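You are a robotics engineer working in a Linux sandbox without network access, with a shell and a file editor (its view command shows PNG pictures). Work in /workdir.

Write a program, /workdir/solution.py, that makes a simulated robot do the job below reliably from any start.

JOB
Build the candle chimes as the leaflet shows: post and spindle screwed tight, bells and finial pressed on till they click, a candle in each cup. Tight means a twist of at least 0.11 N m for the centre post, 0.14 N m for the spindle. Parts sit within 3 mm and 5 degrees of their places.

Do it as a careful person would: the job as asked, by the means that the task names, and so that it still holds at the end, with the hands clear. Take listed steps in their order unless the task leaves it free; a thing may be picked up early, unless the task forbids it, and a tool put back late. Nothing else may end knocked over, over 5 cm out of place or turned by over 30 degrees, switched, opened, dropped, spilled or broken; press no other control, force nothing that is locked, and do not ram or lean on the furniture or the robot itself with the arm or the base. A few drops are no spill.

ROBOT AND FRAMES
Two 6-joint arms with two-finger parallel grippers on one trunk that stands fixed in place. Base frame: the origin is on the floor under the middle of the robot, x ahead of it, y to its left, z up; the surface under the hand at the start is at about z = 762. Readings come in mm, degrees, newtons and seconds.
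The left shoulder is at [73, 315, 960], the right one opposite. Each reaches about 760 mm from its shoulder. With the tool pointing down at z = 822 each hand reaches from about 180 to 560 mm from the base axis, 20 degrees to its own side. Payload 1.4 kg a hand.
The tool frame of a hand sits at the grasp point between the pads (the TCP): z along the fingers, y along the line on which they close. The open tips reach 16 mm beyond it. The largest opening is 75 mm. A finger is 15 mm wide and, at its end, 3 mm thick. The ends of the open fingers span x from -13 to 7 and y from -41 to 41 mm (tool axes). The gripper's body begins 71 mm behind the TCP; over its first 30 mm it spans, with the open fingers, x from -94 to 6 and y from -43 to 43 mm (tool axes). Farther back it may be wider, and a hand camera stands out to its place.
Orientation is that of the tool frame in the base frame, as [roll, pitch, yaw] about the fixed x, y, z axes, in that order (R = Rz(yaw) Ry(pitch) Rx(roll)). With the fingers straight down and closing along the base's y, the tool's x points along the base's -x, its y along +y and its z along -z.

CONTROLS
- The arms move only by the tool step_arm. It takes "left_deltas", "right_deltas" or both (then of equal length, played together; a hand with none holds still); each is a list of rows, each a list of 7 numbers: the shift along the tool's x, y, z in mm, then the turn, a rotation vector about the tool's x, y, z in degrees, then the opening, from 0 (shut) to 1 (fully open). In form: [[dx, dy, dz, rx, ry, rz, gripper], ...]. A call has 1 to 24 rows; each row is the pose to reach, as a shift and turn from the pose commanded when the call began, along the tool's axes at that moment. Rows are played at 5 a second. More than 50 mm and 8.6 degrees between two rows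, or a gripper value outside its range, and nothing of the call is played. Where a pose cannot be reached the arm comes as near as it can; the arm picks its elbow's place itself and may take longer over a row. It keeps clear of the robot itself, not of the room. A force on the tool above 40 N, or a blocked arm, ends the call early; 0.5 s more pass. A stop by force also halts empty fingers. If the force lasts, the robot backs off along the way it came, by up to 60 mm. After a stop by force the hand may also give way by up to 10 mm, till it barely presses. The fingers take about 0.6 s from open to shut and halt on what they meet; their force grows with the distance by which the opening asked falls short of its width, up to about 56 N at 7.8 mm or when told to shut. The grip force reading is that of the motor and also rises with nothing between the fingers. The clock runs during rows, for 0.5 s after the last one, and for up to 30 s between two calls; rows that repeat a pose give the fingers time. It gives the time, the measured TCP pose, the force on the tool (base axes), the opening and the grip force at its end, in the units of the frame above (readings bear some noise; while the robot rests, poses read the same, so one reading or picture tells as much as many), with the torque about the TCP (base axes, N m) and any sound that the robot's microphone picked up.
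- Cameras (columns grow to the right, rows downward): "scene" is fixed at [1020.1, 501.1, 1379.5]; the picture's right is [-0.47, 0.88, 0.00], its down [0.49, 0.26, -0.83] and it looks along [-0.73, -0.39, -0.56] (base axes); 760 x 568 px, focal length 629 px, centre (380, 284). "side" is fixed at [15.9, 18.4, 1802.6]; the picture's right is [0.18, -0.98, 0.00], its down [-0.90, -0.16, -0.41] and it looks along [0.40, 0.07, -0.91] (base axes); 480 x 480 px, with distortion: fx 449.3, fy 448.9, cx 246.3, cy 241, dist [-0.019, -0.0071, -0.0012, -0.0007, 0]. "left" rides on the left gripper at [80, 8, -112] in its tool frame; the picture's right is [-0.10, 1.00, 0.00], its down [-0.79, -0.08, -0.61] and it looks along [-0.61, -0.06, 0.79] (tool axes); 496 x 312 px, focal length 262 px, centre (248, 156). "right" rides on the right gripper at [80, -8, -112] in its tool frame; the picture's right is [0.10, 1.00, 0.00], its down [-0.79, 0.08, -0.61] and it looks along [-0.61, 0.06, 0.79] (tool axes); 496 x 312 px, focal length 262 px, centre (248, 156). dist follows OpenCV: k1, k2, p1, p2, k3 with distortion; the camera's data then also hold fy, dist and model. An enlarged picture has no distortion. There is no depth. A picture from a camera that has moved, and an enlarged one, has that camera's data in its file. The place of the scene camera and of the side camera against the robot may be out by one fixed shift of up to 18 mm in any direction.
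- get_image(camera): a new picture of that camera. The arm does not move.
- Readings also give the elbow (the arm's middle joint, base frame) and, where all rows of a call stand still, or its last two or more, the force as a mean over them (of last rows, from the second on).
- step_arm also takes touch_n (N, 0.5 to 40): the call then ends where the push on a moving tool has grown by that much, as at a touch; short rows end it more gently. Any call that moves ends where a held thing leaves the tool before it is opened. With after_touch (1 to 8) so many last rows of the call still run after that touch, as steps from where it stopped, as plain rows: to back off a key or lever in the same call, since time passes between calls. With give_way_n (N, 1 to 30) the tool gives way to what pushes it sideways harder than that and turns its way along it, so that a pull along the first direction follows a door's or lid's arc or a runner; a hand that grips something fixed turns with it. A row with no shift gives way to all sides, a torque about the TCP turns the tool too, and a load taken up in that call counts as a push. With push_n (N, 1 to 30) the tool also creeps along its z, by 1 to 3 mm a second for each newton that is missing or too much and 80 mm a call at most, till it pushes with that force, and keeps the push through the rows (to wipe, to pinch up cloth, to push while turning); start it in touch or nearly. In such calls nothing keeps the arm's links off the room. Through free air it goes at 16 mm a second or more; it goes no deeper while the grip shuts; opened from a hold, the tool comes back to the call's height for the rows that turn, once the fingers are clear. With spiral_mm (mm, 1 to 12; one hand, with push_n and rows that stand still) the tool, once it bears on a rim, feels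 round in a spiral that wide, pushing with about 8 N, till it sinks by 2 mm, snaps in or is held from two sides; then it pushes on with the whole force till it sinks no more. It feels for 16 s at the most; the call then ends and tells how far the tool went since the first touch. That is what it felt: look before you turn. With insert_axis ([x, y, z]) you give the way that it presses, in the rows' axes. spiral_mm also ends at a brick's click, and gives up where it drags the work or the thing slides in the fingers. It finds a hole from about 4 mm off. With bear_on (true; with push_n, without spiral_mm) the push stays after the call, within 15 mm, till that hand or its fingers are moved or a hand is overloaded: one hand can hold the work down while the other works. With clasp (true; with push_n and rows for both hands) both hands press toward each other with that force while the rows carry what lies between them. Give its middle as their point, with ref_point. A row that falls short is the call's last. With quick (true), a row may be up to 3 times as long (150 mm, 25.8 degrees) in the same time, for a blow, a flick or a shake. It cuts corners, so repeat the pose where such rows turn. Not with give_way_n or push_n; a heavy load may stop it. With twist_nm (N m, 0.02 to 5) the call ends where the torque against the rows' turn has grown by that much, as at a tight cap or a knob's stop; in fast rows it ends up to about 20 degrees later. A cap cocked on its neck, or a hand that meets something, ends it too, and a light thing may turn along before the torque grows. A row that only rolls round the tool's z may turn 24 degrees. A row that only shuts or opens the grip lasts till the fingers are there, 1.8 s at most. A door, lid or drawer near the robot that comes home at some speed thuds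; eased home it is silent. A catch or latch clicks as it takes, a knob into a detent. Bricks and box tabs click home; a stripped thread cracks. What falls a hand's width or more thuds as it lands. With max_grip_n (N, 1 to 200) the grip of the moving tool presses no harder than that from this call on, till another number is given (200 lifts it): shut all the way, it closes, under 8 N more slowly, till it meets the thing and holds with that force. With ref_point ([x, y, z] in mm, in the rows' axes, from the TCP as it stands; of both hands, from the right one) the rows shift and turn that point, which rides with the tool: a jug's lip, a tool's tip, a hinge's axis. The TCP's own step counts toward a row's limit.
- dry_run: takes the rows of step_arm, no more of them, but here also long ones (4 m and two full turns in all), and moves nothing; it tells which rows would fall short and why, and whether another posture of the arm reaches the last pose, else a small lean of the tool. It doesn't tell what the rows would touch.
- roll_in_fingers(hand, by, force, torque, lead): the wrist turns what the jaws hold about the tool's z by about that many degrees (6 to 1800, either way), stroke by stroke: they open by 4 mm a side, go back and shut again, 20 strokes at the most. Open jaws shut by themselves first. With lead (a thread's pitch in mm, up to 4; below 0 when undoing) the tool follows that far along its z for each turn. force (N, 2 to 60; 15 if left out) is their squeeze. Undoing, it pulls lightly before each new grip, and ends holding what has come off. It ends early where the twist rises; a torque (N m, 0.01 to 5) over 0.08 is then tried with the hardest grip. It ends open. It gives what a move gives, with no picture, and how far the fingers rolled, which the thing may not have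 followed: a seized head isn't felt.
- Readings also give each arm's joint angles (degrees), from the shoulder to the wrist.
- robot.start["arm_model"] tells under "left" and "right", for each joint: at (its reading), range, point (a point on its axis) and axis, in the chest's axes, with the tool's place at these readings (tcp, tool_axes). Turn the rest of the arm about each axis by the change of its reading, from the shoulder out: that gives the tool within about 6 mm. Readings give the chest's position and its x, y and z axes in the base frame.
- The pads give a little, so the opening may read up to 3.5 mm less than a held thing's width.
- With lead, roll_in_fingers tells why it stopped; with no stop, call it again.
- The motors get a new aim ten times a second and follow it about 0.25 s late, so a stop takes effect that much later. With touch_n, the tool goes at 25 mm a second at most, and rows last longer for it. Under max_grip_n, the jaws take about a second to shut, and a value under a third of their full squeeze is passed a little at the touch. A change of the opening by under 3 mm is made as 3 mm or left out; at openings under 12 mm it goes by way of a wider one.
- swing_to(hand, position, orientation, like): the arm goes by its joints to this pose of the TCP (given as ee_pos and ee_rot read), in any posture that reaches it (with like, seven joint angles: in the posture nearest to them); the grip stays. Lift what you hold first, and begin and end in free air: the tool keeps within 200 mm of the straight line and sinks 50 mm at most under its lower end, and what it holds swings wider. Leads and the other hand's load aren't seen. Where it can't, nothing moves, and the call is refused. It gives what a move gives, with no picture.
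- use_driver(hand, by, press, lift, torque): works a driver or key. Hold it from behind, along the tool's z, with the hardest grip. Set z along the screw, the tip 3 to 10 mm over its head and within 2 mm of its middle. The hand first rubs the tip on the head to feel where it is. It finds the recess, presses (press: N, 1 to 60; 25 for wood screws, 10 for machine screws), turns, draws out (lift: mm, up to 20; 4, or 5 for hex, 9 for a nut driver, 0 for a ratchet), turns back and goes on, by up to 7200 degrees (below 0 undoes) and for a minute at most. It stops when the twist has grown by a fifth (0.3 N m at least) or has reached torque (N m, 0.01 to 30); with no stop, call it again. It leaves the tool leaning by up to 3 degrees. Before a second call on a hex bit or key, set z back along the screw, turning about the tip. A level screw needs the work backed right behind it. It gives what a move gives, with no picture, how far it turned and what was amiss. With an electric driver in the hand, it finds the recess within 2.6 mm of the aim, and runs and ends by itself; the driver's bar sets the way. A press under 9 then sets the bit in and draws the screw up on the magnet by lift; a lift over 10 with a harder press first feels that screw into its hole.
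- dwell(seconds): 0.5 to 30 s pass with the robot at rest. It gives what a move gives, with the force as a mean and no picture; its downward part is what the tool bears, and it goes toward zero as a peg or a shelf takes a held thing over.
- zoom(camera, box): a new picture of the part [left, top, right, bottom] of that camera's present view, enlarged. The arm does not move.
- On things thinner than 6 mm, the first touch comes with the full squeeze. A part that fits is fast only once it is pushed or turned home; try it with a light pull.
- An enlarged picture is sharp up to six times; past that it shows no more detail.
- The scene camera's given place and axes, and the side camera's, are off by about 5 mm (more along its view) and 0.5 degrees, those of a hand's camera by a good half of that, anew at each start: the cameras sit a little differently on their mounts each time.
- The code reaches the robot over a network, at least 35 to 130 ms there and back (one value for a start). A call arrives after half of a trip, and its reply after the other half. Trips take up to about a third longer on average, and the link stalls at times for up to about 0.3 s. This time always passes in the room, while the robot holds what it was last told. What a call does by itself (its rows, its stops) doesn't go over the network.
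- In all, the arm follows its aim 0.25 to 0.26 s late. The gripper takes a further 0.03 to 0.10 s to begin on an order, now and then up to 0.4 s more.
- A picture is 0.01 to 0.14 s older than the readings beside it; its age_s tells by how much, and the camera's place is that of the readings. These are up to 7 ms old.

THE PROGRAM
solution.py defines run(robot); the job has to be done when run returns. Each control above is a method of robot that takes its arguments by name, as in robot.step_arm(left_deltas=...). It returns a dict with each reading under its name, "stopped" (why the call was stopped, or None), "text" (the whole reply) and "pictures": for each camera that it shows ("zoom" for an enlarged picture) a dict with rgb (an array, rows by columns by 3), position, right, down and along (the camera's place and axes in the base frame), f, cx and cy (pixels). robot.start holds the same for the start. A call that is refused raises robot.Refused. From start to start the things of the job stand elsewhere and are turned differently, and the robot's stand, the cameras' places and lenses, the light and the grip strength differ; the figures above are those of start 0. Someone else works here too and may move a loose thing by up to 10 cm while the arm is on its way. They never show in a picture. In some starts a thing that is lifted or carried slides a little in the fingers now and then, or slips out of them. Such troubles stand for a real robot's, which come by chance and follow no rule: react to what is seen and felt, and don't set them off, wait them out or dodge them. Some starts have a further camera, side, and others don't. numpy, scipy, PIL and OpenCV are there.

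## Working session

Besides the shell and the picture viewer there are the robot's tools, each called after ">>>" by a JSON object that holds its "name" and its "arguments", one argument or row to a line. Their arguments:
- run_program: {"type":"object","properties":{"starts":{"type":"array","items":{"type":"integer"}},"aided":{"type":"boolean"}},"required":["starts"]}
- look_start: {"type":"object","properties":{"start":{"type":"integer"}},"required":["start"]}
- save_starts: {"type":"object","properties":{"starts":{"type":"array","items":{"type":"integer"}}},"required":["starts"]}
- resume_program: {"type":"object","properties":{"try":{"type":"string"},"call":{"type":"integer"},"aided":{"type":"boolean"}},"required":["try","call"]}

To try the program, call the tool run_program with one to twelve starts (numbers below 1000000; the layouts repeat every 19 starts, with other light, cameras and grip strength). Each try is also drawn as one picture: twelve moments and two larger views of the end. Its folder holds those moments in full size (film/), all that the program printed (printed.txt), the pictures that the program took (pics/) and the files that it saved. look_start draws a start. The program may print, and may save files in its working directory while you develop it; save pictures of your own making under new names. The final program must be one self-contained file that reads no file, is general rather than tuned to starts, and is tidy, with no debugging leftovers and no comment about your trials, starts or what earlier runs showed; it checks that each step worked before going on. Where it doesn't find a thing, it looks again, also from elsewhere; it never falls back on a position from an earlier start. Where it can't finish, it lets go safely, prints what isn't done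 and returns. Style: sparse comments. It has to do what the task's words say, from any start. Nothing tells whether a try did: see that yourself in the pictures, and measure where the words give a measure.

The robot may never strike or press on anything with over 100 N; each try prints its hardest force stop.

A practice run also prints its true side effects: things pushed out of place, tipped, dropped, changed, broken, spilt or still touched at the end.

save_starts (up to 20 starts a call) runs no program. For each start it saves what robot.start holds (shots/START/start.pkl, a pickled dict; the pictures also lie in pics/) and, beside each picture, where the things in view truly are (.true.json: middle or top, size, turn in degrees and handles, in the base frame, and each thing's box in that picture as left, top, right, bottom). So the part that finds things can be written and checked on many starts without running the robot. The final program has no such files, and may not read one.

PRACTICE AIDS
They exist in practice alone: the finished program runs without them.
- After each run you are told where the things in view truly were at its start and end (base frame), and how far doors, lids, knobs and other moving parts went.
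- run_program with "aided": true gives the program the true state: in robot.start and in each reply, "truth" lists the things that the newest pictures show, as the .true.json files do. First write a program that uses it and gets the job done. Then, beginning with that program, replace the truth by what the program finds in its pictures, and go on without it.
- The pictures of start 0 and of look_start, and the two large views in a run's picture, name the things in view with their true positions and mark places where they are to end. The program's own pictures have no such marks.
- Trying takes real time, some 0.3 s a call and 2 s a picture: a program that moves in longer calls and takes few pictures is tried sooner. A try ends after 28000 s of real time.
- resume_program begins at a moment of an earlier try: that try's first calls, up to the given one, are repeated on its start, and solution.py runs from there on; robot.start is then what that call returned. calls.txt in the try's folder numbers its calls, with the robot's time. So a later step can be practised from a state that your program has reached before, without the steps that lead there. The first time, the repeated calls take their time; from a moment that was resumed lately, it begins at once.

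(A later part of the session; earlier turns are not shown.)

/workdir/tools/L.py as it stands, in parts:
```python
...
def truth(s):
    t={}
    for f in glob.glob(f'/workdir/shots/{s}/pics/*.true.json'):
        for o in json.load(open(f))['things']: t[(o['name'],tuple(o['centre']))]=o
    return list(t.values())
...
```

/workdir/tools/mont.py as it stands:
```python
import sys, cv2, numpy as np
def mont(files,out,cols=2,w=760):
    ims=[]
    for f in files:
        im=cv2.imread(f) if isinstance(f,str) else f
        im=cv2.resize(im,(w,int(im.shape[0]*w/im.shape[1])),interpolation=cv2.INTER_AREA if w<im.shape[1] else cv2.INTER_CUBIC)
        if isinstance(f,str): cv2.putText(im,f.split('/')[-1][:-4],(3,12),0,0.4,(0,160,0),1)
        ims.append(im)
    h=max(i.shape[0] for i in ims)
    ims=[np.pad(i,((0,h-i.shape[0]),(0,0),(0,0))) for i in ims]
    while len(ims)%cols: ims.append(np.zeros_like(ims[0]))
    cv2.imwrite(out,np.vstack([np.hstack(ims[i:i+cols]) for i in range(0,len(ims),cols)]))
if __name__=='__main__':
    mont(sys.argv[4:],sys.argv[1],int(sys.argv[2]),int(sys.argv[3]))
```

View /tmp/m.png

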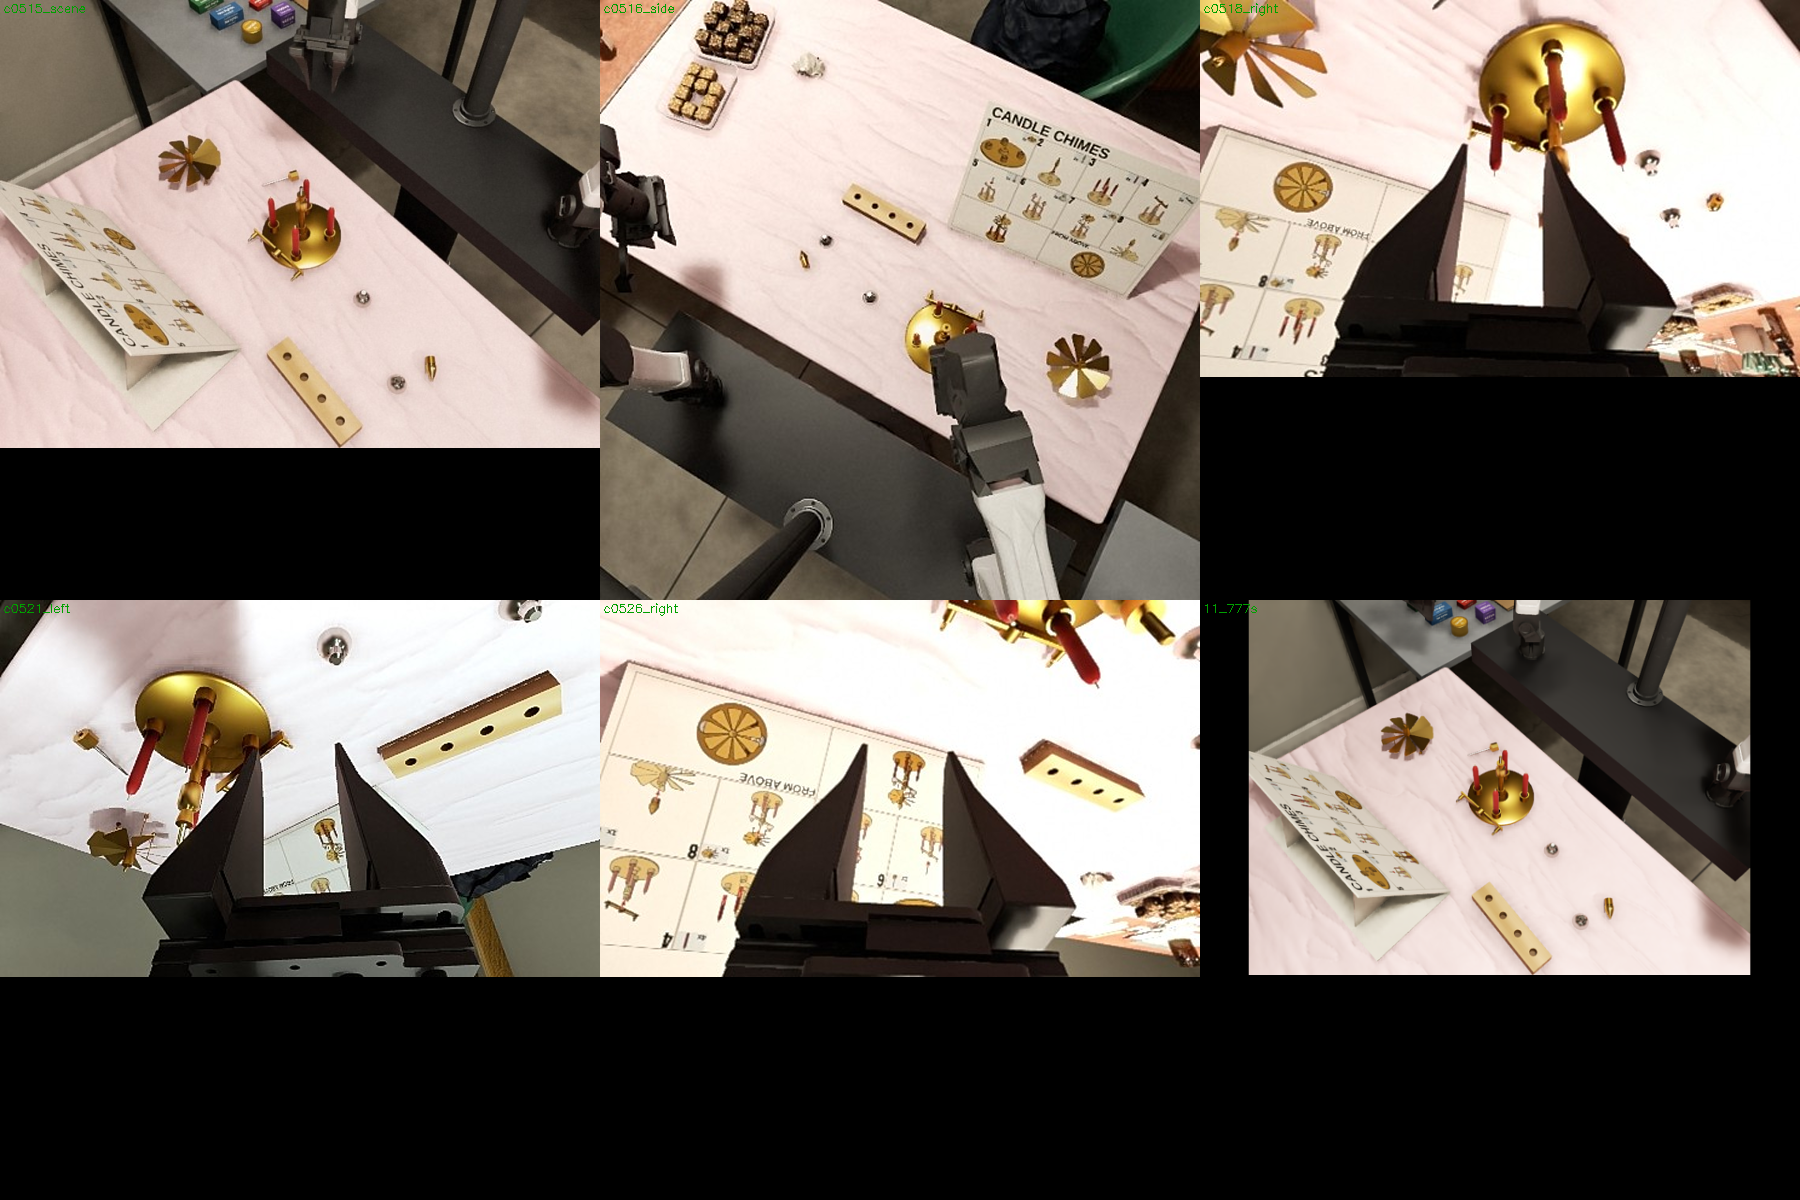

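```bash
cd /workdir; grep -E "chart|guess|confirm|STOPP" runs/023_start10/log.txt | cut -c1-120 | awk '/finial/ || /chart/' | paste -sd' ' | sed 's/ chart/\nchart/g' | cut -c1-260; grep -B1 -A1 "fini [0-9]" runs/023_start10/log.txt | grep '@' | cut -c1-200 | head -20
```

```text
chart right @3  
chart right @7  
chart right @9  
chart left @12  
chart left @14  
chart left @16  
chart scene @18  
chart side @19  
chart scene @20   guess finial 0.79 at [ 631.6 -193.7  773.1] cpu0.8   confirm finial False    confirm finial False    confirm finial False   
chart side @32   guess finial 0.67 at [489.4 -29.4 773.1] cpu0.5   confirm finial False    confirm finial False    confirm finial False   
chart left @39   guess finial 0.53 at [ 653.4 -244.3  773.1] cpu0.4   confirm finial False    confirm finial False    confirm finial False   
chart left @45   guess finial 0.55 at [456.1  78.6 773.1] cpu0.4   confirm finial False    confirm finial False    confirm finial False   
chart left @50   guess finial 0.57 at [385.8 -27.3 773.1] cpu0.3   confirm finial False   
chart left @53   guess finial 0.51 at [ 692.3 -252.7  773.1] cpu0.3   confirm finial False   
chart left @55   guess finial 0.53 at [464.3 -49.6 773.1] cpu0.4   confirm finial False    confirm finial False   
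chart left @59   guess finial 0.53 at [457.6  84.5 773.1] cpu0.4   confirm finial False    confirm finial False   
chart left @63   guess finial 0.27 at [386.2 300.3 773.1] cpu0.0  
chart left @65   guess finial 0.36 at [155.  603.9 773.1] cpu0.1  
chart left @67   guess finial None cpu0.0  
chart right @70   guess finial 0.77 at [ 412.3 -127.8  773.1] cpu0.5   confirm finial False    confirm finial False    confirm finial False   
chart right @75   guess finial 0.81 at [ 356.3 -172.2  773.1] cpu0.5   confirm finial False    confirm finial False    confirm finial False   
chart right @80   guess finial 0.52 at [ 645.1 -189.2  773.1] cpu0.2   confirm finial False    confirm finial False   
chart right @84   guess finial 0.73 at [ 386.8 -144.3  773.1] cpu0.3   confirm finial False    confirm finial False    confirm finial False   
chart right @89   guess finial 0.80 at [ 302.6 -220.2  773.1] cpu0.5   confirm finial False    confirm finial False    confirm finial False   
chart right @94   guess finial 0.44 at [ 763.2 -204.6  773.1] cpu0.1  
chart scene @96   guess finial 0.79 at [ 630.9 -194.5  773.1] cpu0.9   confirm finial False    confirm finial False    confirm finial False   
chart side @100   guess finial 0.65 at [488.3 -32.5 773.1] cpu0.4   confirm finial False    confirm finial False    confirm finial False   
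chart left @105   guess finial 0.42 at [457.4  86.2 773.1] cpu0.1   confirm finial False   
chart left @107   guess finial 0.58 at [409.5 -49.8 773.1] cpu0.5   confirm finial False    confirm finial False    confirm finial False   
chart left @112   guess finial 0.55 at [454.9  84.8 773.1] cpu0.2   confirm finial False    confirm finial False   
chart left @115   guess finial 0.40 at [470.9 344.9 773.1] cpu0.1   confirm finial False   
chart left @117   guess finial 0.58 at [451.6  77.6 773.1] cpu0.4   confirm finial False    confirm finial False    confirm finial False   
chart left @122   guess finial 0.59 at [482.8 -38.3 773.1] cpu0.4   confirm finial False    confirm finial False    confirm finial False   
chart left @127   guess finial 0.54 at [157.8 598.1 773.1] cpu0.1   confirm finial False   
chart left @130   guess finial None cpu0.0  
chart left @132   guess finial None cpu0.0  
chart right @135   guess finial 0.76 at [ 355.2 -169.8  773.1] cpu0.5   confirm finial False    confirm finial False    confirm finial False   
chart right @140   guess finial 0.81 at [ 225.2 -175.7  773.1] cpu0.8   confirm finial False    confirm finial False    confirm finial False   
chart right @145   guess finial 0.70 at [ 496.9 -275.3  773.1] cpu0.2   confirm finial False    confirm finial False    confirm finial False   
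chart right @150   guess finial 0.51 at [ 343.9 -279.6  773.1] cpu0.3   confirm finial False    confirm finial False    confirm finial False   
chart right @154   guess finial 0.87 at [ 344.8 -240.4  773.1] cpu0.4   confirm finial False    confirm finial False    confirm finial False   
chart right @158   guess finial 0.49 at [ 640.2 -190.3  773.1] cpu0.2   confirm finial False    confirm finial False    confirm finial False   STOPPED Missing("it can't find the finial") Traceback (most recent call last):
   @27 scene: fini 38!3/5.0 fini 33/2.5 
   @28 scene: fini 44!6/5.1 fini 41/5.4 
   @29 scene: fini 34/3.8 fini 26/1.2 
   @35 side: fini 28/25.1 fini 46/1.6 fini 34/17.7 
   @36 side: fini 35/14.3 fini 49/22.8 fini 32/2.6 
   @37 side: fini 24!4/14.4 fini 28/0.7 fini 34/1.8 
   @41 left: fini 38/2.6 fini 34/0.5 fini 28/2.6 
   @42 left: fini 23/2.8 fini 22/3.3 fini 29/1.6 
   @43 left: fini 25/2.8 fini 18/3.3 fini 17/1.8 
   @46 left: fini 29/5.9 fini 21/3.6 
   @47 left: fini 31/1.9 fini 26!3/4.7 fini 16/2.3 
   @48 left: fini 30/10.6 fini 32/10.2 fini 23/9.6 
   @51 left: fini 20/1.7 fini 30/0.9 
   @56 left: fini 21/3.5 fini 21/3.3 
   @57 left: fini 21/4.2 fini 29/0.9 
   @60 left: fini 32/1.5 fini 28/2.4 
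   @61 left: fini 19/2.9 fini 19/2.8 
   @71 right: fini 27/3.9 fini 20/4.0 fini 18!3/4.3 
   @72 right: fini 19/3.1 fini 24/6.3 fini 13/1.4 
   @73 right: fini 16/4.4 fini 19/3.4 fini 24/2.8 
```

```bash
cd /workdir; grep -nE "^(STEP|TROUBLE|STOPPED|END|DONE)|VERIFIED|OPTION|stopped|force" runs/023_start11/log.txt | cut -c1-250 | head -90
```

```text
68:STEP 0 post screwed tight 
71: OPTION of 8: 98 right [('lean 15 toward 47', array([269.2, -99.6, 848. ])), ('lean 15 toward 53', array([302.3,  67.6, 874. ]))] 
120: VERIFIED post -0.1,-0.1,-0.3 tilt 0.1 yaw -131 
238: VERIFIED post -0.0,0.0,-0.2 tilt 0.0 yaw -121 
242:STEP 1 candle 1 in its cup 
245: OPTION of 10: 17 right [('lean 10 toward 19', array([187.1, -19.8, 784. ])), ('lean 10 toward -221', array([ 319.9, -107.7,  784. ]))] 
263:TROUBLE Slipped('the spindle has slipped') t324 #215 command:880 <play:904 <rise:1013 <lift:1672 <move:1720 <draw_out:1861 <place_candle:1866 <perform:2078 <build:2107 
293:TROUBLE Trouble('the spindle lies otherwise') t345 #235 check:1610 <put_aside:1739 <recover:2033 <build:2102 
298:STEP 1 candle 1 in its cup 
302: OPTION of 7: 100 left [('lean 0 toward -10', array([378.9, 225.1, 842. ])), ('lean 0 toward -53', array([341. ,  30.7, 846.2]))] 
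348: VERIFIED candle -0.6,-0.1,-0.3 tilt 0.2 yaw -39 
352:STEP 2 candle 2 in its cup 
354: OPTION of 7: 99 left [('lean 0 toward -9', array([376.3, 271. , 841.9])), ('lean 0 toward -92', array([262.1,  35.1, 846.2]))] 
407: VERIFIED candle 0.1,-0.8,0.3 tilt 0.3 yaw -79 
411:STEP 3 candle 3 in its cup 
413: OPTION of 6: 99 left [('lean 0 toward -9', array([374.4, 316.6, 842. ])), ('lean 0 toward 8', array([341.1, 108.8, 846.2]))] 
467: VERIFIED candle 0.1,0.4,-0.0 tilt 1.5 yaw 19 
471:STEP 4 candle 4 in its cup 
473: OPTION of 5: 90 left [('lean 0 toward 11', array([372.8, 361.3, 842. ])), ('lean 0 toward 68', array([263.1, 111. , 846.2]))] 
524: VERIFIED candle 0.2,-0.0,0.1 tilt 0.2 yaw 60 
528:STEP 5 bell arm on the post 
530: OPTION of 0: None 
534: OPTION of 3: 73 right [('lean 0 toward 21', array([ 201.9, -241. ,  783.5])), ('lean 0 toward -9', array([ 348.5, -101.1,  783.5]))] 
540:TROUBLE Trouble('the arm was stopped on its way') t531 #415 travel:1006 <approach:1632 <grasp:1654 <lift:1671 <move:1720 <take:1707 <bring:1828 <place:1854 <place_arm:1875 <perform:2078 <build:2107 
546:STEP 5 bell arm on the post 
548: OPTION of 0: None 
552: OPTION of 3: 67 right [('lean 12 toward 51', array([ 203.4, -240.4,  784.5])), ('lean 12 toward 21', array([ 350.1, -101.3,  784.5]))] 
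587: OPTION of 25: 81 right [('lean 30 toward 21', array([ 344.6, -102.2,  784.2])), ('lean 30 toward 58', array([298.6,  67.4, 922. ]))] 
639: VERIFIED arm 0.7,0.3,-0.0 tilt 0.9 yaw 121 
643:STEP 6 spindle screwed tight 
647: OPTION of 1: 60 left [('lean 12 toward -84', array([248.1, -71.4, 781.1])), ('lean 78 toward -75', array([299.1,  81.1, 927.2]))] 
649: OPTION of 10: 80 left [('lean 0 toward -66', array([247.3, -68. , 780. ])), ('lean 0 toward 24', array([ 216.8, -105.5,  780. ]))] 
697: OPTION of 7: 85 right [('lean 22 toward 36', array([ 229. , -168. ,  781.3])), ('lean 68 toward 67', array([298.1,  63.8, 929.6]))] 
753: VERIFIED spindle -0.0,-0.0,0.1 tilt 0.2 yaw 51 
941: VERIFIED spindle 0.0,0.0,0.2 tilt 0.1 yaw 107 
945:STEP 7 bell 1 pressed on 
947: OPTION of 8: 86 left [('lean 10 toward 0', array([225.6, 201.4, 795.4])), ('lean 10 toward -34', array([304.4, 130.8, 941.2]))] 
1005: VERIFIED bell -0.1,-0.2,0.3 tilt 0.4 yaw -120 
1009:STEP 8 bell 2 pressed on 
1012: OPTION of 2: 79 left [('lean 0 toward 14', array([212.6, 349.4, 794.9])), ('lean 0 toward -154', array([299.4,  13.8, 940.3]))] 
1019:TROUBLE Trouble('the arm was stopped on its way') t1075 #815 travel:1006 <approach:1632 <grasp:1654 <lift:1671 <take:1711 <bring:1828 <press_on:2002 <perform:2078 <build:2107 
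1024:STEP 8 bell 2 pressed on 
1027: OPTION of 2: 79 left [('lean 0 toward 14', array([212.6, 349.4, 794.9])), ('lean 0 toward -154', array([299.4,  13.8, 940.3]))] 
1033:TROUBLE Trouble('the arm was stopped on its way') t1080 #823 travel:1006 <approach:1632 <grasp:1654 <lift:1671 <take:1711 <bring:1828 <press_on:2002 <perform:2078 <build:2107 
1038:STEP 8 bell 2 pressed on 
1042: OPTION of 2: None 
1046: OPTION of 2: None 
1047:TROUBLE Trouble('no way to take the bell') t1082 #829 take:1710 <bring:1828 <press_on:2002 <perform:2078 <build:2107 
1052:STEP 8 bell 2 pressed on 
1056: OPTION of 2: None 
1060: OPTION of 2: None 
1061:TROUBLE Trouble('no way to take the bell') t1092 #835 take:1710 <bring:1828 <press_on:2002 <perform:2078 <build:2107 
1066:STEP 8 bell 2 pressed on 
1070: OPTION of 2: None 
1074: OPTION of 2: None 
1075:TROUBLE Trouble('no way to take the bell') t1100 #841 take:1710 <bring:1828 <press_on:2002 <perform:2078 <build:2107 
1080:STEP 8 bell 2 pressed on 
1084: OPTION of 2: None 
1088: OPTION of 2: None 
1089:TROUBLE Trouble('no way to take the bell') t1109 #847 take:1710 <bring:1828 <press_on:2002 <perform:2078 <build:2107 
1094:STEP 8 bell 2 pressed on 
1098: OPTION of 2: None 
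1102: OPTION of 2: None 
1103:TROUBLE Trouble('no way to take the bell') t1117 #853 take:1710 <bring:1828 <press_on:2002 <perform:2078 <build:2107 
1108:STEP 8 bell 2 pressed on 
1112: OPTION of 2: None 
1116: OPTION of 2: None 
1117:TROUBLE Trouble('no way to take the bell') t1127 #859 take:1710 <bring:1828 <press_on:2002 <perform:2078 <build:2107 
1122:STEP 8 bell 2 pressed on 
1126: OPTION of 2: None 
1130: OPTION of 2: None 
1131:STOPPED Trouble('no way to take the bell') Traceback (most recent call last):
1159:END t1147 cpu148 
```

```bash
cd /workdir; sed -n '528,552p;1009,1047p' runs/023_start11/log.txt | cut -c1-420; python3 tools/mont.py /tmp/m.png 3 640 runs/023_start10/c0020_scene.jpg runs/023_start10/c0032_side.jpg runs/023_start10/c0039_left.jpg runs/023_start10/c0045_left.jpg runs/023_start10/c0053_left.jpg runs/023_start10/c0059_left.jpg
```

```text
STEP 5 bell arm on the post 
-- take arm 
 OPTION of 0: None 
-- move arm 
  #408 t527 L12 376.8mm 30.9d g28 > 247.0 470.2 984.4 F-1,-0,-0 M-0.01 op28.6 sq0   
  #410 dry_run right hand would fall short: row 6 (row 6: joint 6 at its end (1 is at the shoulder); short by 37.0 mm and 129.0 degrees; another posture of the arm reaches the last pose) 
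 OPTION of 3: 73 right [('lean 0 toward 21', array([ 201.9, -241. ,  783.5])), ('lean 0 toward -9', array([ 348.5, -101.1,  783.5]))] 
-- grasp right arm 
-- approach right arm 
  #413 t528 R1 0.0mm 0.0d g42 > 249.8 -468.6 987.2 F0,-0,1 M-0.03 op42.2 sq0   
  #414 t530 R10 277.5mm 61.5d g42 > 223.7 -254.7 842.9 F1,0,1 M0.03 op42.2 sq0  {'right hand out of reach, approached as far as the arm can': "row 8 (row 8: the arm would meet the robot's body; short by 19.0 mm and 4.0 degrees)"} 
  #415 t531 hand=right > 223.4 -254.5 843.0 F-3,-2,-1 M0.00 op42.2 sq0   
TROUBLE Trouble('the arm was stopped on its way') t531 #415 travel:1006 <approach:1632 <grasp:1654 <lift:1671 <move:1720 <take:1707 <bring:1828 <place:1854 <place_arm:1875 <perform:2078 <build:2107 
  #416 t532 L3 3.7mm 0.5d g28 > 245.8 469.8 983.7 F1,0,1 M0.01 op28.6 sq0   
  #417 t533 L2 0.0mm 0.0d g36 > 245.7 469.9 983.6 F0,-0,-0 M0.04 op35.6 sq0   
  #418 t534 R3 0.5mm 0.1d g42 > 223.8 -254.8 842.9 F-0,-0,0 M0.01 op42.2 sq0   
    TRUE base 303,69,779 y87 t0 f762; candle 267,110,822 y-36 t0 f772; candle 346,107,822 y-72 t3 f772; candle 263,32,822 y-172 t0 f772; candle 340,27,822 y-133 t0 f772; arm 202,-241,775 y-100 t0 f762; wheel 335,-252,806 y162 t0 f762; post 303,69,853 y-57 t0 f784; spindle 251,-103,772 y-175 t90 f758; bell 232,199,777 y-149 t0 f762; bell 219,347,777 y-105 t0 f762; finial 453,270,771 y84 t95 f760; rack 379,290,775 y-90
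BELIEF base 301,71,778 y87 t0; leaflet 592,-160,894 y-73 t0; rack 375,293,774 y90 t0; candle 338,30,822 y48 t0; candle 261,34,822 y8 t0; candle 342,109,822 y106 t1; candle 263,112,822 y147 t0; wheel 336,-249,806 y42 t0; post 301,71,852 y-33 t0; arm 203,-240,775 y80 t0; finial 449,275,770 y-96 t94; bell 228,201,776 y0 t0; bell 213,349,777 y0 t0; spindle 251,-101,772 y-35 t89; 
STEP 5 bell arm on the post 
-- take arm 
 OPTION of 0: None 
-- move arm 
  #419 dry_run right hand would fall short: row 2, 3, 4, 5, 6 (row 2: the arm would meet the robot's body; short by 8.0 mm and 3.0 degrees; another posture of the arm reaches the last pose) 
  #420 dry_run right hand would fall short: row 1, 2, 3, 4, 5, 6 (row 1: the arm would meet the robot's body; short by 4.0 mm and 0.0 degrees; another posture of the arm reaches the last pose) 
 OPTION of 3: 67 right [('lean 12 toward 51', array([ 203.4, -240.4,  784.5])), ('lean 12 toward 21', array([ 350.1, -101.3,  784.5]))] 
STEP 8 bell 2 pressed on 
-- take bell 
  #810 dry_run left hand would fall short: row 6 (row 6: the arm would meet the robot's body; short by 7.0 mm and 1.0 degrees; no clear posture reaches the last pose from here; it does with the tool turned by [-13.0, 7.0, -2.0] degrees about the base axes) 
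 OPTION of 2: 79 left [('lean 0 toward 14', array([212.6, 349.4, 794.9])), ('lean 0 toward -154', array([299.4,  13.8, 940.3]))] 
-- grasp left bell 
-- approach left bell 
  #813 t1071 L1 0.0mm 0.0d g38 > 300.8 134.1 978.9 F1,-1,2 M0.00 op37.8 sq0   
 route left 3 cpu0.3 
  #814 t1074 L12 281.4mm 50.6d g38 > 221.2 344.5 845.8 F4,0,1 M0.05 op37.8 sq0  {'left hand out of reach, approached as far as the arm can': "row 10 (row 10: the arm would meet the robot's body; short by 8.0 mm and 1.0 degrees)"} 
  #815 t1075 hand=left > 220.7 343.7 845.3 F2,1,-1 M-0.05 op37.8 sq0   
TROUBLE Trouble('the arm was stopped on its way') t1075 #815 travel:1006 <approach:1632 <grasp:1654 <lift:1671 <take:1711 <bring:1828 <press_on:2002 <perform:2078 <build:2107 
  #816 t1076 L3 0.0mm 0.0d g38 > 220.8 344.0 845.3 F-1,1,-0 M0.01 op37.8 sq0   
  #817 t1077 R3 1.3mm 0.0d g37 > 245.9 -469.4 984.7 F0,0,-0 M-0.03 op36.8 sq0   
    TRUE base 304,69,779 y86 t0 f762; candle 268,111,822 y-36 t0 f772; candle 348,107,822 y-73 t4 f771; candle 262,33,822 y-173 t0 f772; candle 339,27,822 y-134 t0 f772; arm 304,69,912 y-95 t0 f899; wheel 335,-252,806 y162 t0 f762; post 304,69,853 y-58 t0 f784; spindle 304,69,951 y-131 t0 f911; bell 310,126,921 y176 t0 f906; bell 219,347,777 y-105 t0 f762; finial 453,270,771 y84 t95 f760; rack 379,290,775 y-90 t0 f76
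BELIEF base 301,71,778 y86 t0; leaflet 592,-160,894 y-73 t0; rack 375,293,775 y90 t0; candle 338,29,821 y47 t0; candle 260,34,822 y7 t0; candle 344,108,821 y104 t1; candle 265,113,822 y146 t0; wheel 337,-249,806 y42 t0; post 301,71,852 y-35 t0; arm 302,71,912 y85 t0; finial 449,275,770 y-96 t94; bell 307,129,921 y-34 t0; bell 214,349,777 y-5 t0; spindle 302,71,951 y71 t0; 
STEP 8 bell 2 pressed on 
-- take bell 
  #818 dry_run left hand would fall short: row 1, 2, 3, 4, 5, 6 (row 1: the arm would meet the robot's body; short by 8.0 mm and 1.0 degrees; no clear posture reaches the last pose from here; it does with the tool turned by [-13.0, 8.0, -2.0] degrees about the base axes) 
 OPTION of 2: 79 left [('lean 0 toward 14', array([212.6, 349.4, 794.9])), ('lean 0 toward -154', array([299.4,  13.8, 940.3]))] 
-- grasp left bell 
-- approach left bell 
  #821 t1078 L1 0.0mm 0.0d g38 > 220.8 344.0 845.3 F0,-1,-0 M-0.02 op37.8 sq0   
  #822 t1079 L2 12.5mm 2.1d g38 > 220.5 344.7 845.2 F-0,0,-0 M0.00 op37.8 sq0  {'left hand out of reach, approached as far as the arm can': "row 1 (row 1: the arm would meet the robot's body; short by 12.0 mm and 2.0 degrees)"} 
  #823 t1080 hand=left > 220.5 344.6 845.2 F0,-0,1 M0.00 op37.8 sq0   
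TROUBLE Trouble('the arm was stopped on its way') t1080 #823 travel:1006 <approach:1632 <grasp:1654 <lift:1671 <take:1711 <bring:1828 <press_on:2002 <perform:2078 <build:2107 
  #824 t1081 L3 0.0mm 0.0d g38 > 220.5 344.6 845.2 F-1,-1,0 M-0.05 op37.8 sq0   
  #825 t1082 R3 1.0mm 0.1d g37 > 245.4 -470.1 984.8 F0,1,0 M-0.01 op36.8 sq0   
    TRUE base 304,69,779 y86 t0 f762; candle 268,111,822 y-36 t0 f772; candle 348,107,822 y-73 t4 f771; candle 262,33,822 y-173 t0 f772; candle 339,27,822 y-134 t0 f772; arm 304,69,912 y-95 t0 f899; wheel 335,-252,806 y162 t0 f762; post 304,69,853 y-58 t0 f784; spindle 304,69,951 y-131 t0 f911; bell 310,126,921 y176 t0 f906; bell 219,347,777 y-105 t0 f762; finial 453,270,771 y84 t95 f760; rack 379,290,775 y-90 t0 f76
BELIEF base 301,71,778 y86 t0; leaflet 592,-160,894 y-73 t0; rack 375,293,775 y90 t0; candle 338,29,821 y47 t0; candle 260,34,822 y7 t0; candle 344,108,821 y104 t1; candle 265,113,822 y146 t0; wheel 337,-249,806 y42 t0; post 301,71,852 y-35 t0; arm 302,71,912 y85 t0; finial 449,275,770 y-96 t94; bell 307,129,921 y-34 t0; bell 214,349,777 y-5 t0; spindle 302,71,951 y71 t0; 
STEP 8 bell 2 pressed on 
-- take bell 
  #826 dry_run left hand would fall short: row 1, 2, 3, 4, 5, 6 (row 1: the arm would meet the robot's body; short by 9.0 mm and 2.0 degrees; no clear posture reaches the last pose from here; it does with the tool turned by [-13.0, 8.0, -2.0] degrees about the base axes) 
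  #827 dry_run left hand would fall short: row 1, 2, 3, 4, 5, 6 (row 1: the arm would meet the robot's body; short by 5.0 mm and 0.0 degrees; another posture of the arm reaches the last pose) 
 OPTION of 2: None 
-- move bell 
  #828 dry_run left hand would fall short: row 1, 2, 3, 4, 5, 6 (row 1: the arm would meet the robot's body; short by 5.0 mm and 0.0 degrees; another posture of the arm reaches the last pose) 
  #829 dry_run left hand would fall short: row 1, 2, 3, 4, 5, 6 (row 1: the arm would meet the robot's body; short by 9.0 mm and 2.0 degrees; no clear posture reaches the last pose from here; it does with the tool turned by [-13.0, 8.0, -2.0] degrees about the base axes) 
 OPTION of 2: None 
TROUBLE Trouble('no way to take the bell') t1082 #829 take:1710 <bring:1828 <press_on:2002 <perform:2078 <build:2107 
```

View /tmp/m.png

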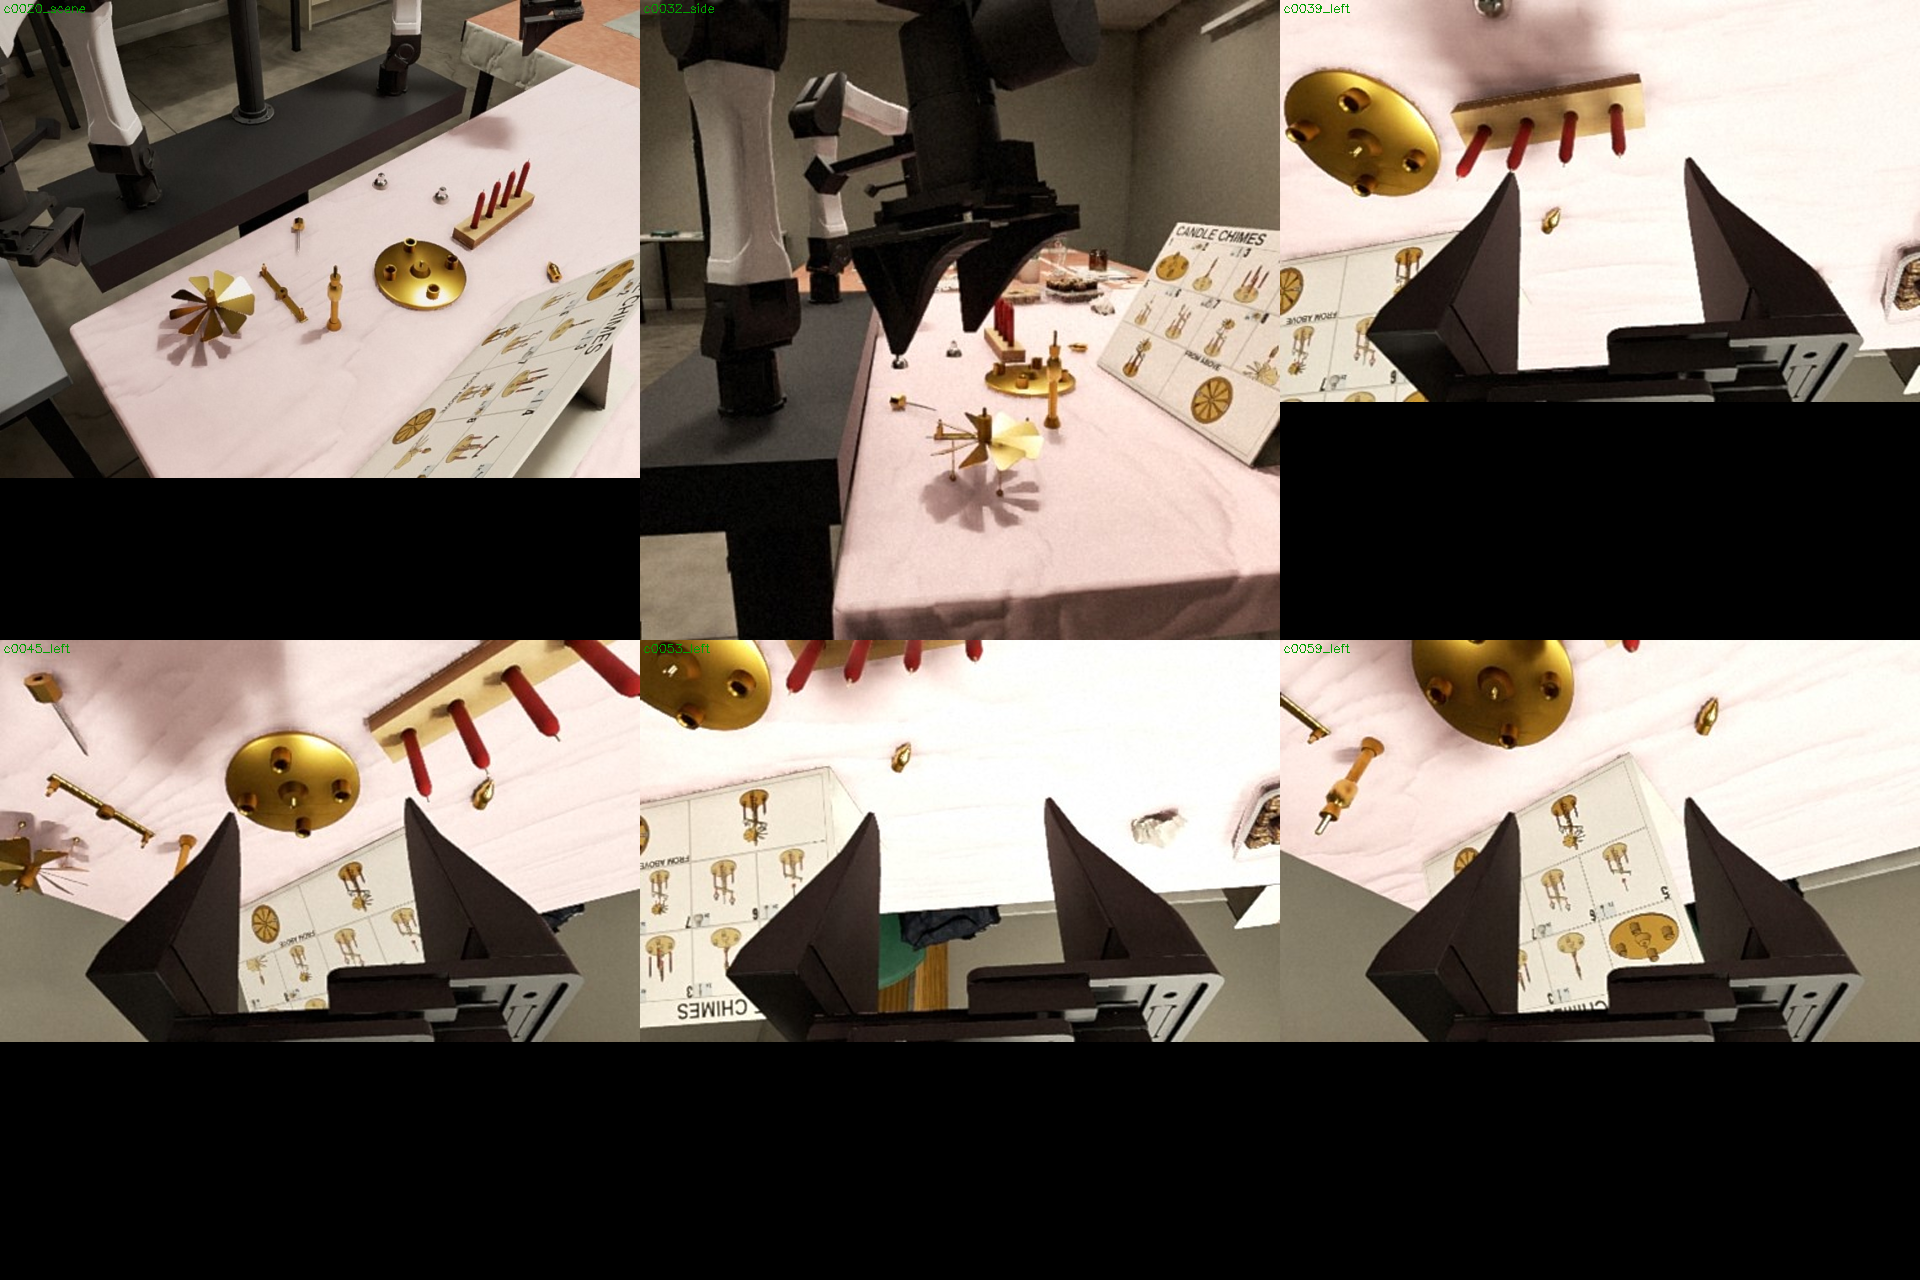

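```bash
cd /workdir; cat tools/L.py | head -30; python3 - <<'E'
import sys; sys.path.insert(0,'tools')
from L import *
for s in range(19):
    t=truth(s)
    print(s,[(k,v) for k,v in (t.items() if isinstance(t,dict) else [(o['name'],(o['centre'],o['yaw'])) for o in t]) if 'leaf' in k])
E
grep -h BELIEF runs/021_start10/log.txt | head -1 | cut -c1-200; grep -E "guess|confirm" runs/023_start10/log.txt | head -40 | paste -sd' ' | cut -c1-1800
```

```text
import pickle, json, sys, glob, os, time
ORDER=open('/workdir/order.txt').read().split()
for f in ORDER:
    if os.path.exists(f'/workdir/src/{f}.py'): exec(compile(open(f'/workdir/src/{f}.py').read(),f'/workdir/src/{f}.py','exec'))
np.set_printoptions(suppress=True,linewidth=200,precision=2)
sys.path.insert(0,'/workdir/tools')
from mont import mont
def start(s): return pickle.load(open(f'/workdir/shots/{s}/start.pkl','rb'))
def truth(s):
    t={}
    for f in glob.glob(f'/workdir/shots/{s}/pics/*.true.json'):
        for o in json.load(open(f))['things']: t[(o['name'],tuple(o['centre']))]=o
    return list(t.values())
def draw(view,traces,s=1):
    im=cv2.resize(view.rgb[...,::-1],None,fx=s,fy=s,interpolation=cv2.INTER_CUBIC).copy()
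    for t in traces:
        if t is None or t.view is not view: continue
        uv=view.pixels(apply(t.body.world(),t.local))[0]; a=t.agreement() if hasattr(t,'found') else np.zeros(len(uv))
        for p,k,o in zip(uv,a,t.outer):
            c=((0,255,0) if o else (255,255,0)) if k>.4 else ((0,0,255) if o else (255,0,255))
            cv2.circle(im,tuple(np.round(((p+.5)*s-.5)*8).astype(int)),7,c,-1,cv2.LINE_AA,3)
    return im
0 [('leaflet', ([661.0, 81.0, 895.0], -107.0))]
1 [('leaflet', ([679.0, 35.0, 895.0], -86.0))]
2 [('leaflet', ([620.0, 14.0, 895.0], -85.0))]
3 [('leaflet', ([607.0, 50.0, 895.0], -77.0))]
4 [('leaflet', ([646.0, -168.0, 895.0], -83.0))]
5 []
6 [('leaflet', ([696.0, 115.0, 895.0], -85.0))]
7 [('leaflet', ([730.0, -131.0, 895.0], -84.0))]
8 [('leaflet', ([657.0, 82.0, 895.0], -89.0))]
9 []
10 [('leaflet', ([696.0, -108.0, 895.0], -84.0))]
11 [('leaflet', ([585.0, -163.0, 895.0], -73.0))]
12 [('leaflet', ([669.0, -126.0, 895.0], -86.0))]
13 []
14 [('leaflet', ([730.0, -147.0, 895.0], -96.0))]
15 [('leaflet', ([682.0, -144.0, 895.0], -95.0))]
16 []
17 []
18 [('leaflet', ([689.0, -27.0, 895.0], -103.0))]
BELIEF base 425,17,778 y19 t0; leaflet 692,-100,894 y-84 t0; rack 416,228,774 y92 t0; candle 419,161,817 y92 t0; candle 417,206,817 y92 t0; candle 415,251,818 y92 t0; candle 414,296,818 y92 t0; wheel 
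 guess base 0.53 at [ 350.8 -323.4  762. ] cpu0.0   confirm base False    confirm base True [378.2  43.3 778.6]   guess rack 0.58 at [418.6 253.4 762. ] cpu1.8   confirm rack False    guess wheel 0.72 at [ 309.8 -312.1  762. ] cpu0.3   confirm wheel True [ 316.5 -315.7  806.5]   guess post 0.86 at [ 434.3 -171.2  762. ] cpu0.1   confirm post True [ 433.2 -171.3  830.5]   guess arm 0.84 at [ 331.5 -199.5  762. ] cpu1.1   confirm arm True [ 332.5 -198.3  775.2]   guess spindle 0.71 at [211.4 -72.7 772.4] cpu1.6   confirm spindle False    confirm spindle False    confirm spindle False    guess finial 0.79 at [ 631.6 -193.7  773.1] cpu0.8   confirm finial False    confirm finial False    confirm finial False    guess bell 0.65 at [218.8 133.2 762. ] cpu0.1   confirm bell True [219.5 131.7 777. ]   guess bell 0.62 at [329.6 193.  762. ] cpu0.1   confirm bell True [328.  194.3 777. ]   guess rack 0.64 at [431.9 233.9 762. ] cpu1.1   confirm rack False    confirm rack False    guess spindle 0.67 at [210.5 -77.7 772.4] cpu0.8   confirm spindle True [245.1 -90.6 771.8]   guess finial 0.67 at [489.4 -29.4 773.1] cpu0.5   confirm finial False    confirm finial False    confirm finial False    guess rack 0.80 at [422.3 224.3 762. ] cpu0.8   confirm rack True [433.7 224.5 775. ]   guess finial 0.53 at [ 653.4 -244.3  773.1] cpu0.4   confirm finial False    confirm finial False    confirm finial False    guess finial 0.55 at [456.1  78.6 773.1] cpu0.4   confirm finial False  
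```

```bash
cd /workdir; head -32 runs/023_start10/log.txt | cut -c1-220; python3 tools/mont.py /tmp/m.png 3 600 $(ls runs/023_start10/v00[01]* | head -9)
```

```text
  #1 t3 L10 317.3mm 41.3d g75 > 250.3 470.7 983.3 F1,0,0 M0.01 op75.0 sq0   
  #2 t4 R4 94.6mm 16.2d g75 > 229.3 -131.9 990.5 F2,1,1 M-0.04 op75.0 sq0   
 chart right @3 
 guess base 0.53 at [ 350.8 -323.4  762. ] cpu0.0 
   @4 right: base 20/11.9 base 21/10.6 base 25/12.6 base 23/11.7 base 22/11.8 base 23/11.2 
 confirm base False  
   @5 right: base 68!4/30.3 base 90!5/30.1 base 90!4/29.4 base 55!5/21.9 base 61!4/29.9 base 61!5/29.4 
 confirm base True [378.2  43.3 778.6] 
  #6 t8 R6 67.8mm 29.9d g75 > 250.0 -89.8 998.4 F1,1,1 M0.06 op75.0 sq0   
 chart right @7 
   @7 right: base 77/14.5 
  #8 t10 R6 40.4mm 28.0d g75 > 284.7 -90.2 989.5 F0,1,1 M0.01 op75.0 sq0   
 chart right @9 
   @9 right: base 72/4.9 
  #10 t14 R13 401.0mm 65.9d g75 > 249.3 -470.4 983.7 F-0,1,-1 M0.00 op75.0 sq0   
  #11 t16 L11 341.8mm 56.7d g75 > 229.6 129.4 991.3 F-2,0,-1 M0.00 op75.0 sq0   
 chart left @12 
   @12 left: base 20/42.7 
  #13 t19 L5 45.9mm 24.9d g75 > 250.4 88.9 999.6 F1,0,-1 M-0.02 op75.0 sq0   
 chart left @14 
   @14 left: base 20/60.4 
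  #15 t21 L6 36.1mm 28.0d g75 > 285.2 89.2 989.7 F1,0,0 M0.01 op75.0 sq0   
 chart left @16 
  #17 t24 L12 381.4mm 66.4d g75 > 249.0 468.8 984.6 F1,1,-0 M0.03 op75.0 sq0   
 chart scene @18 
   @18 scene: base 43!4/41.0 
 chart side @19 
   @19 side: base 33/9.9 
 chart scene @20 
   @20 scene: base 40!3/40.6 
 guess rack 0.58 at [418.6 253.4 762. ] cpu1.8 
```

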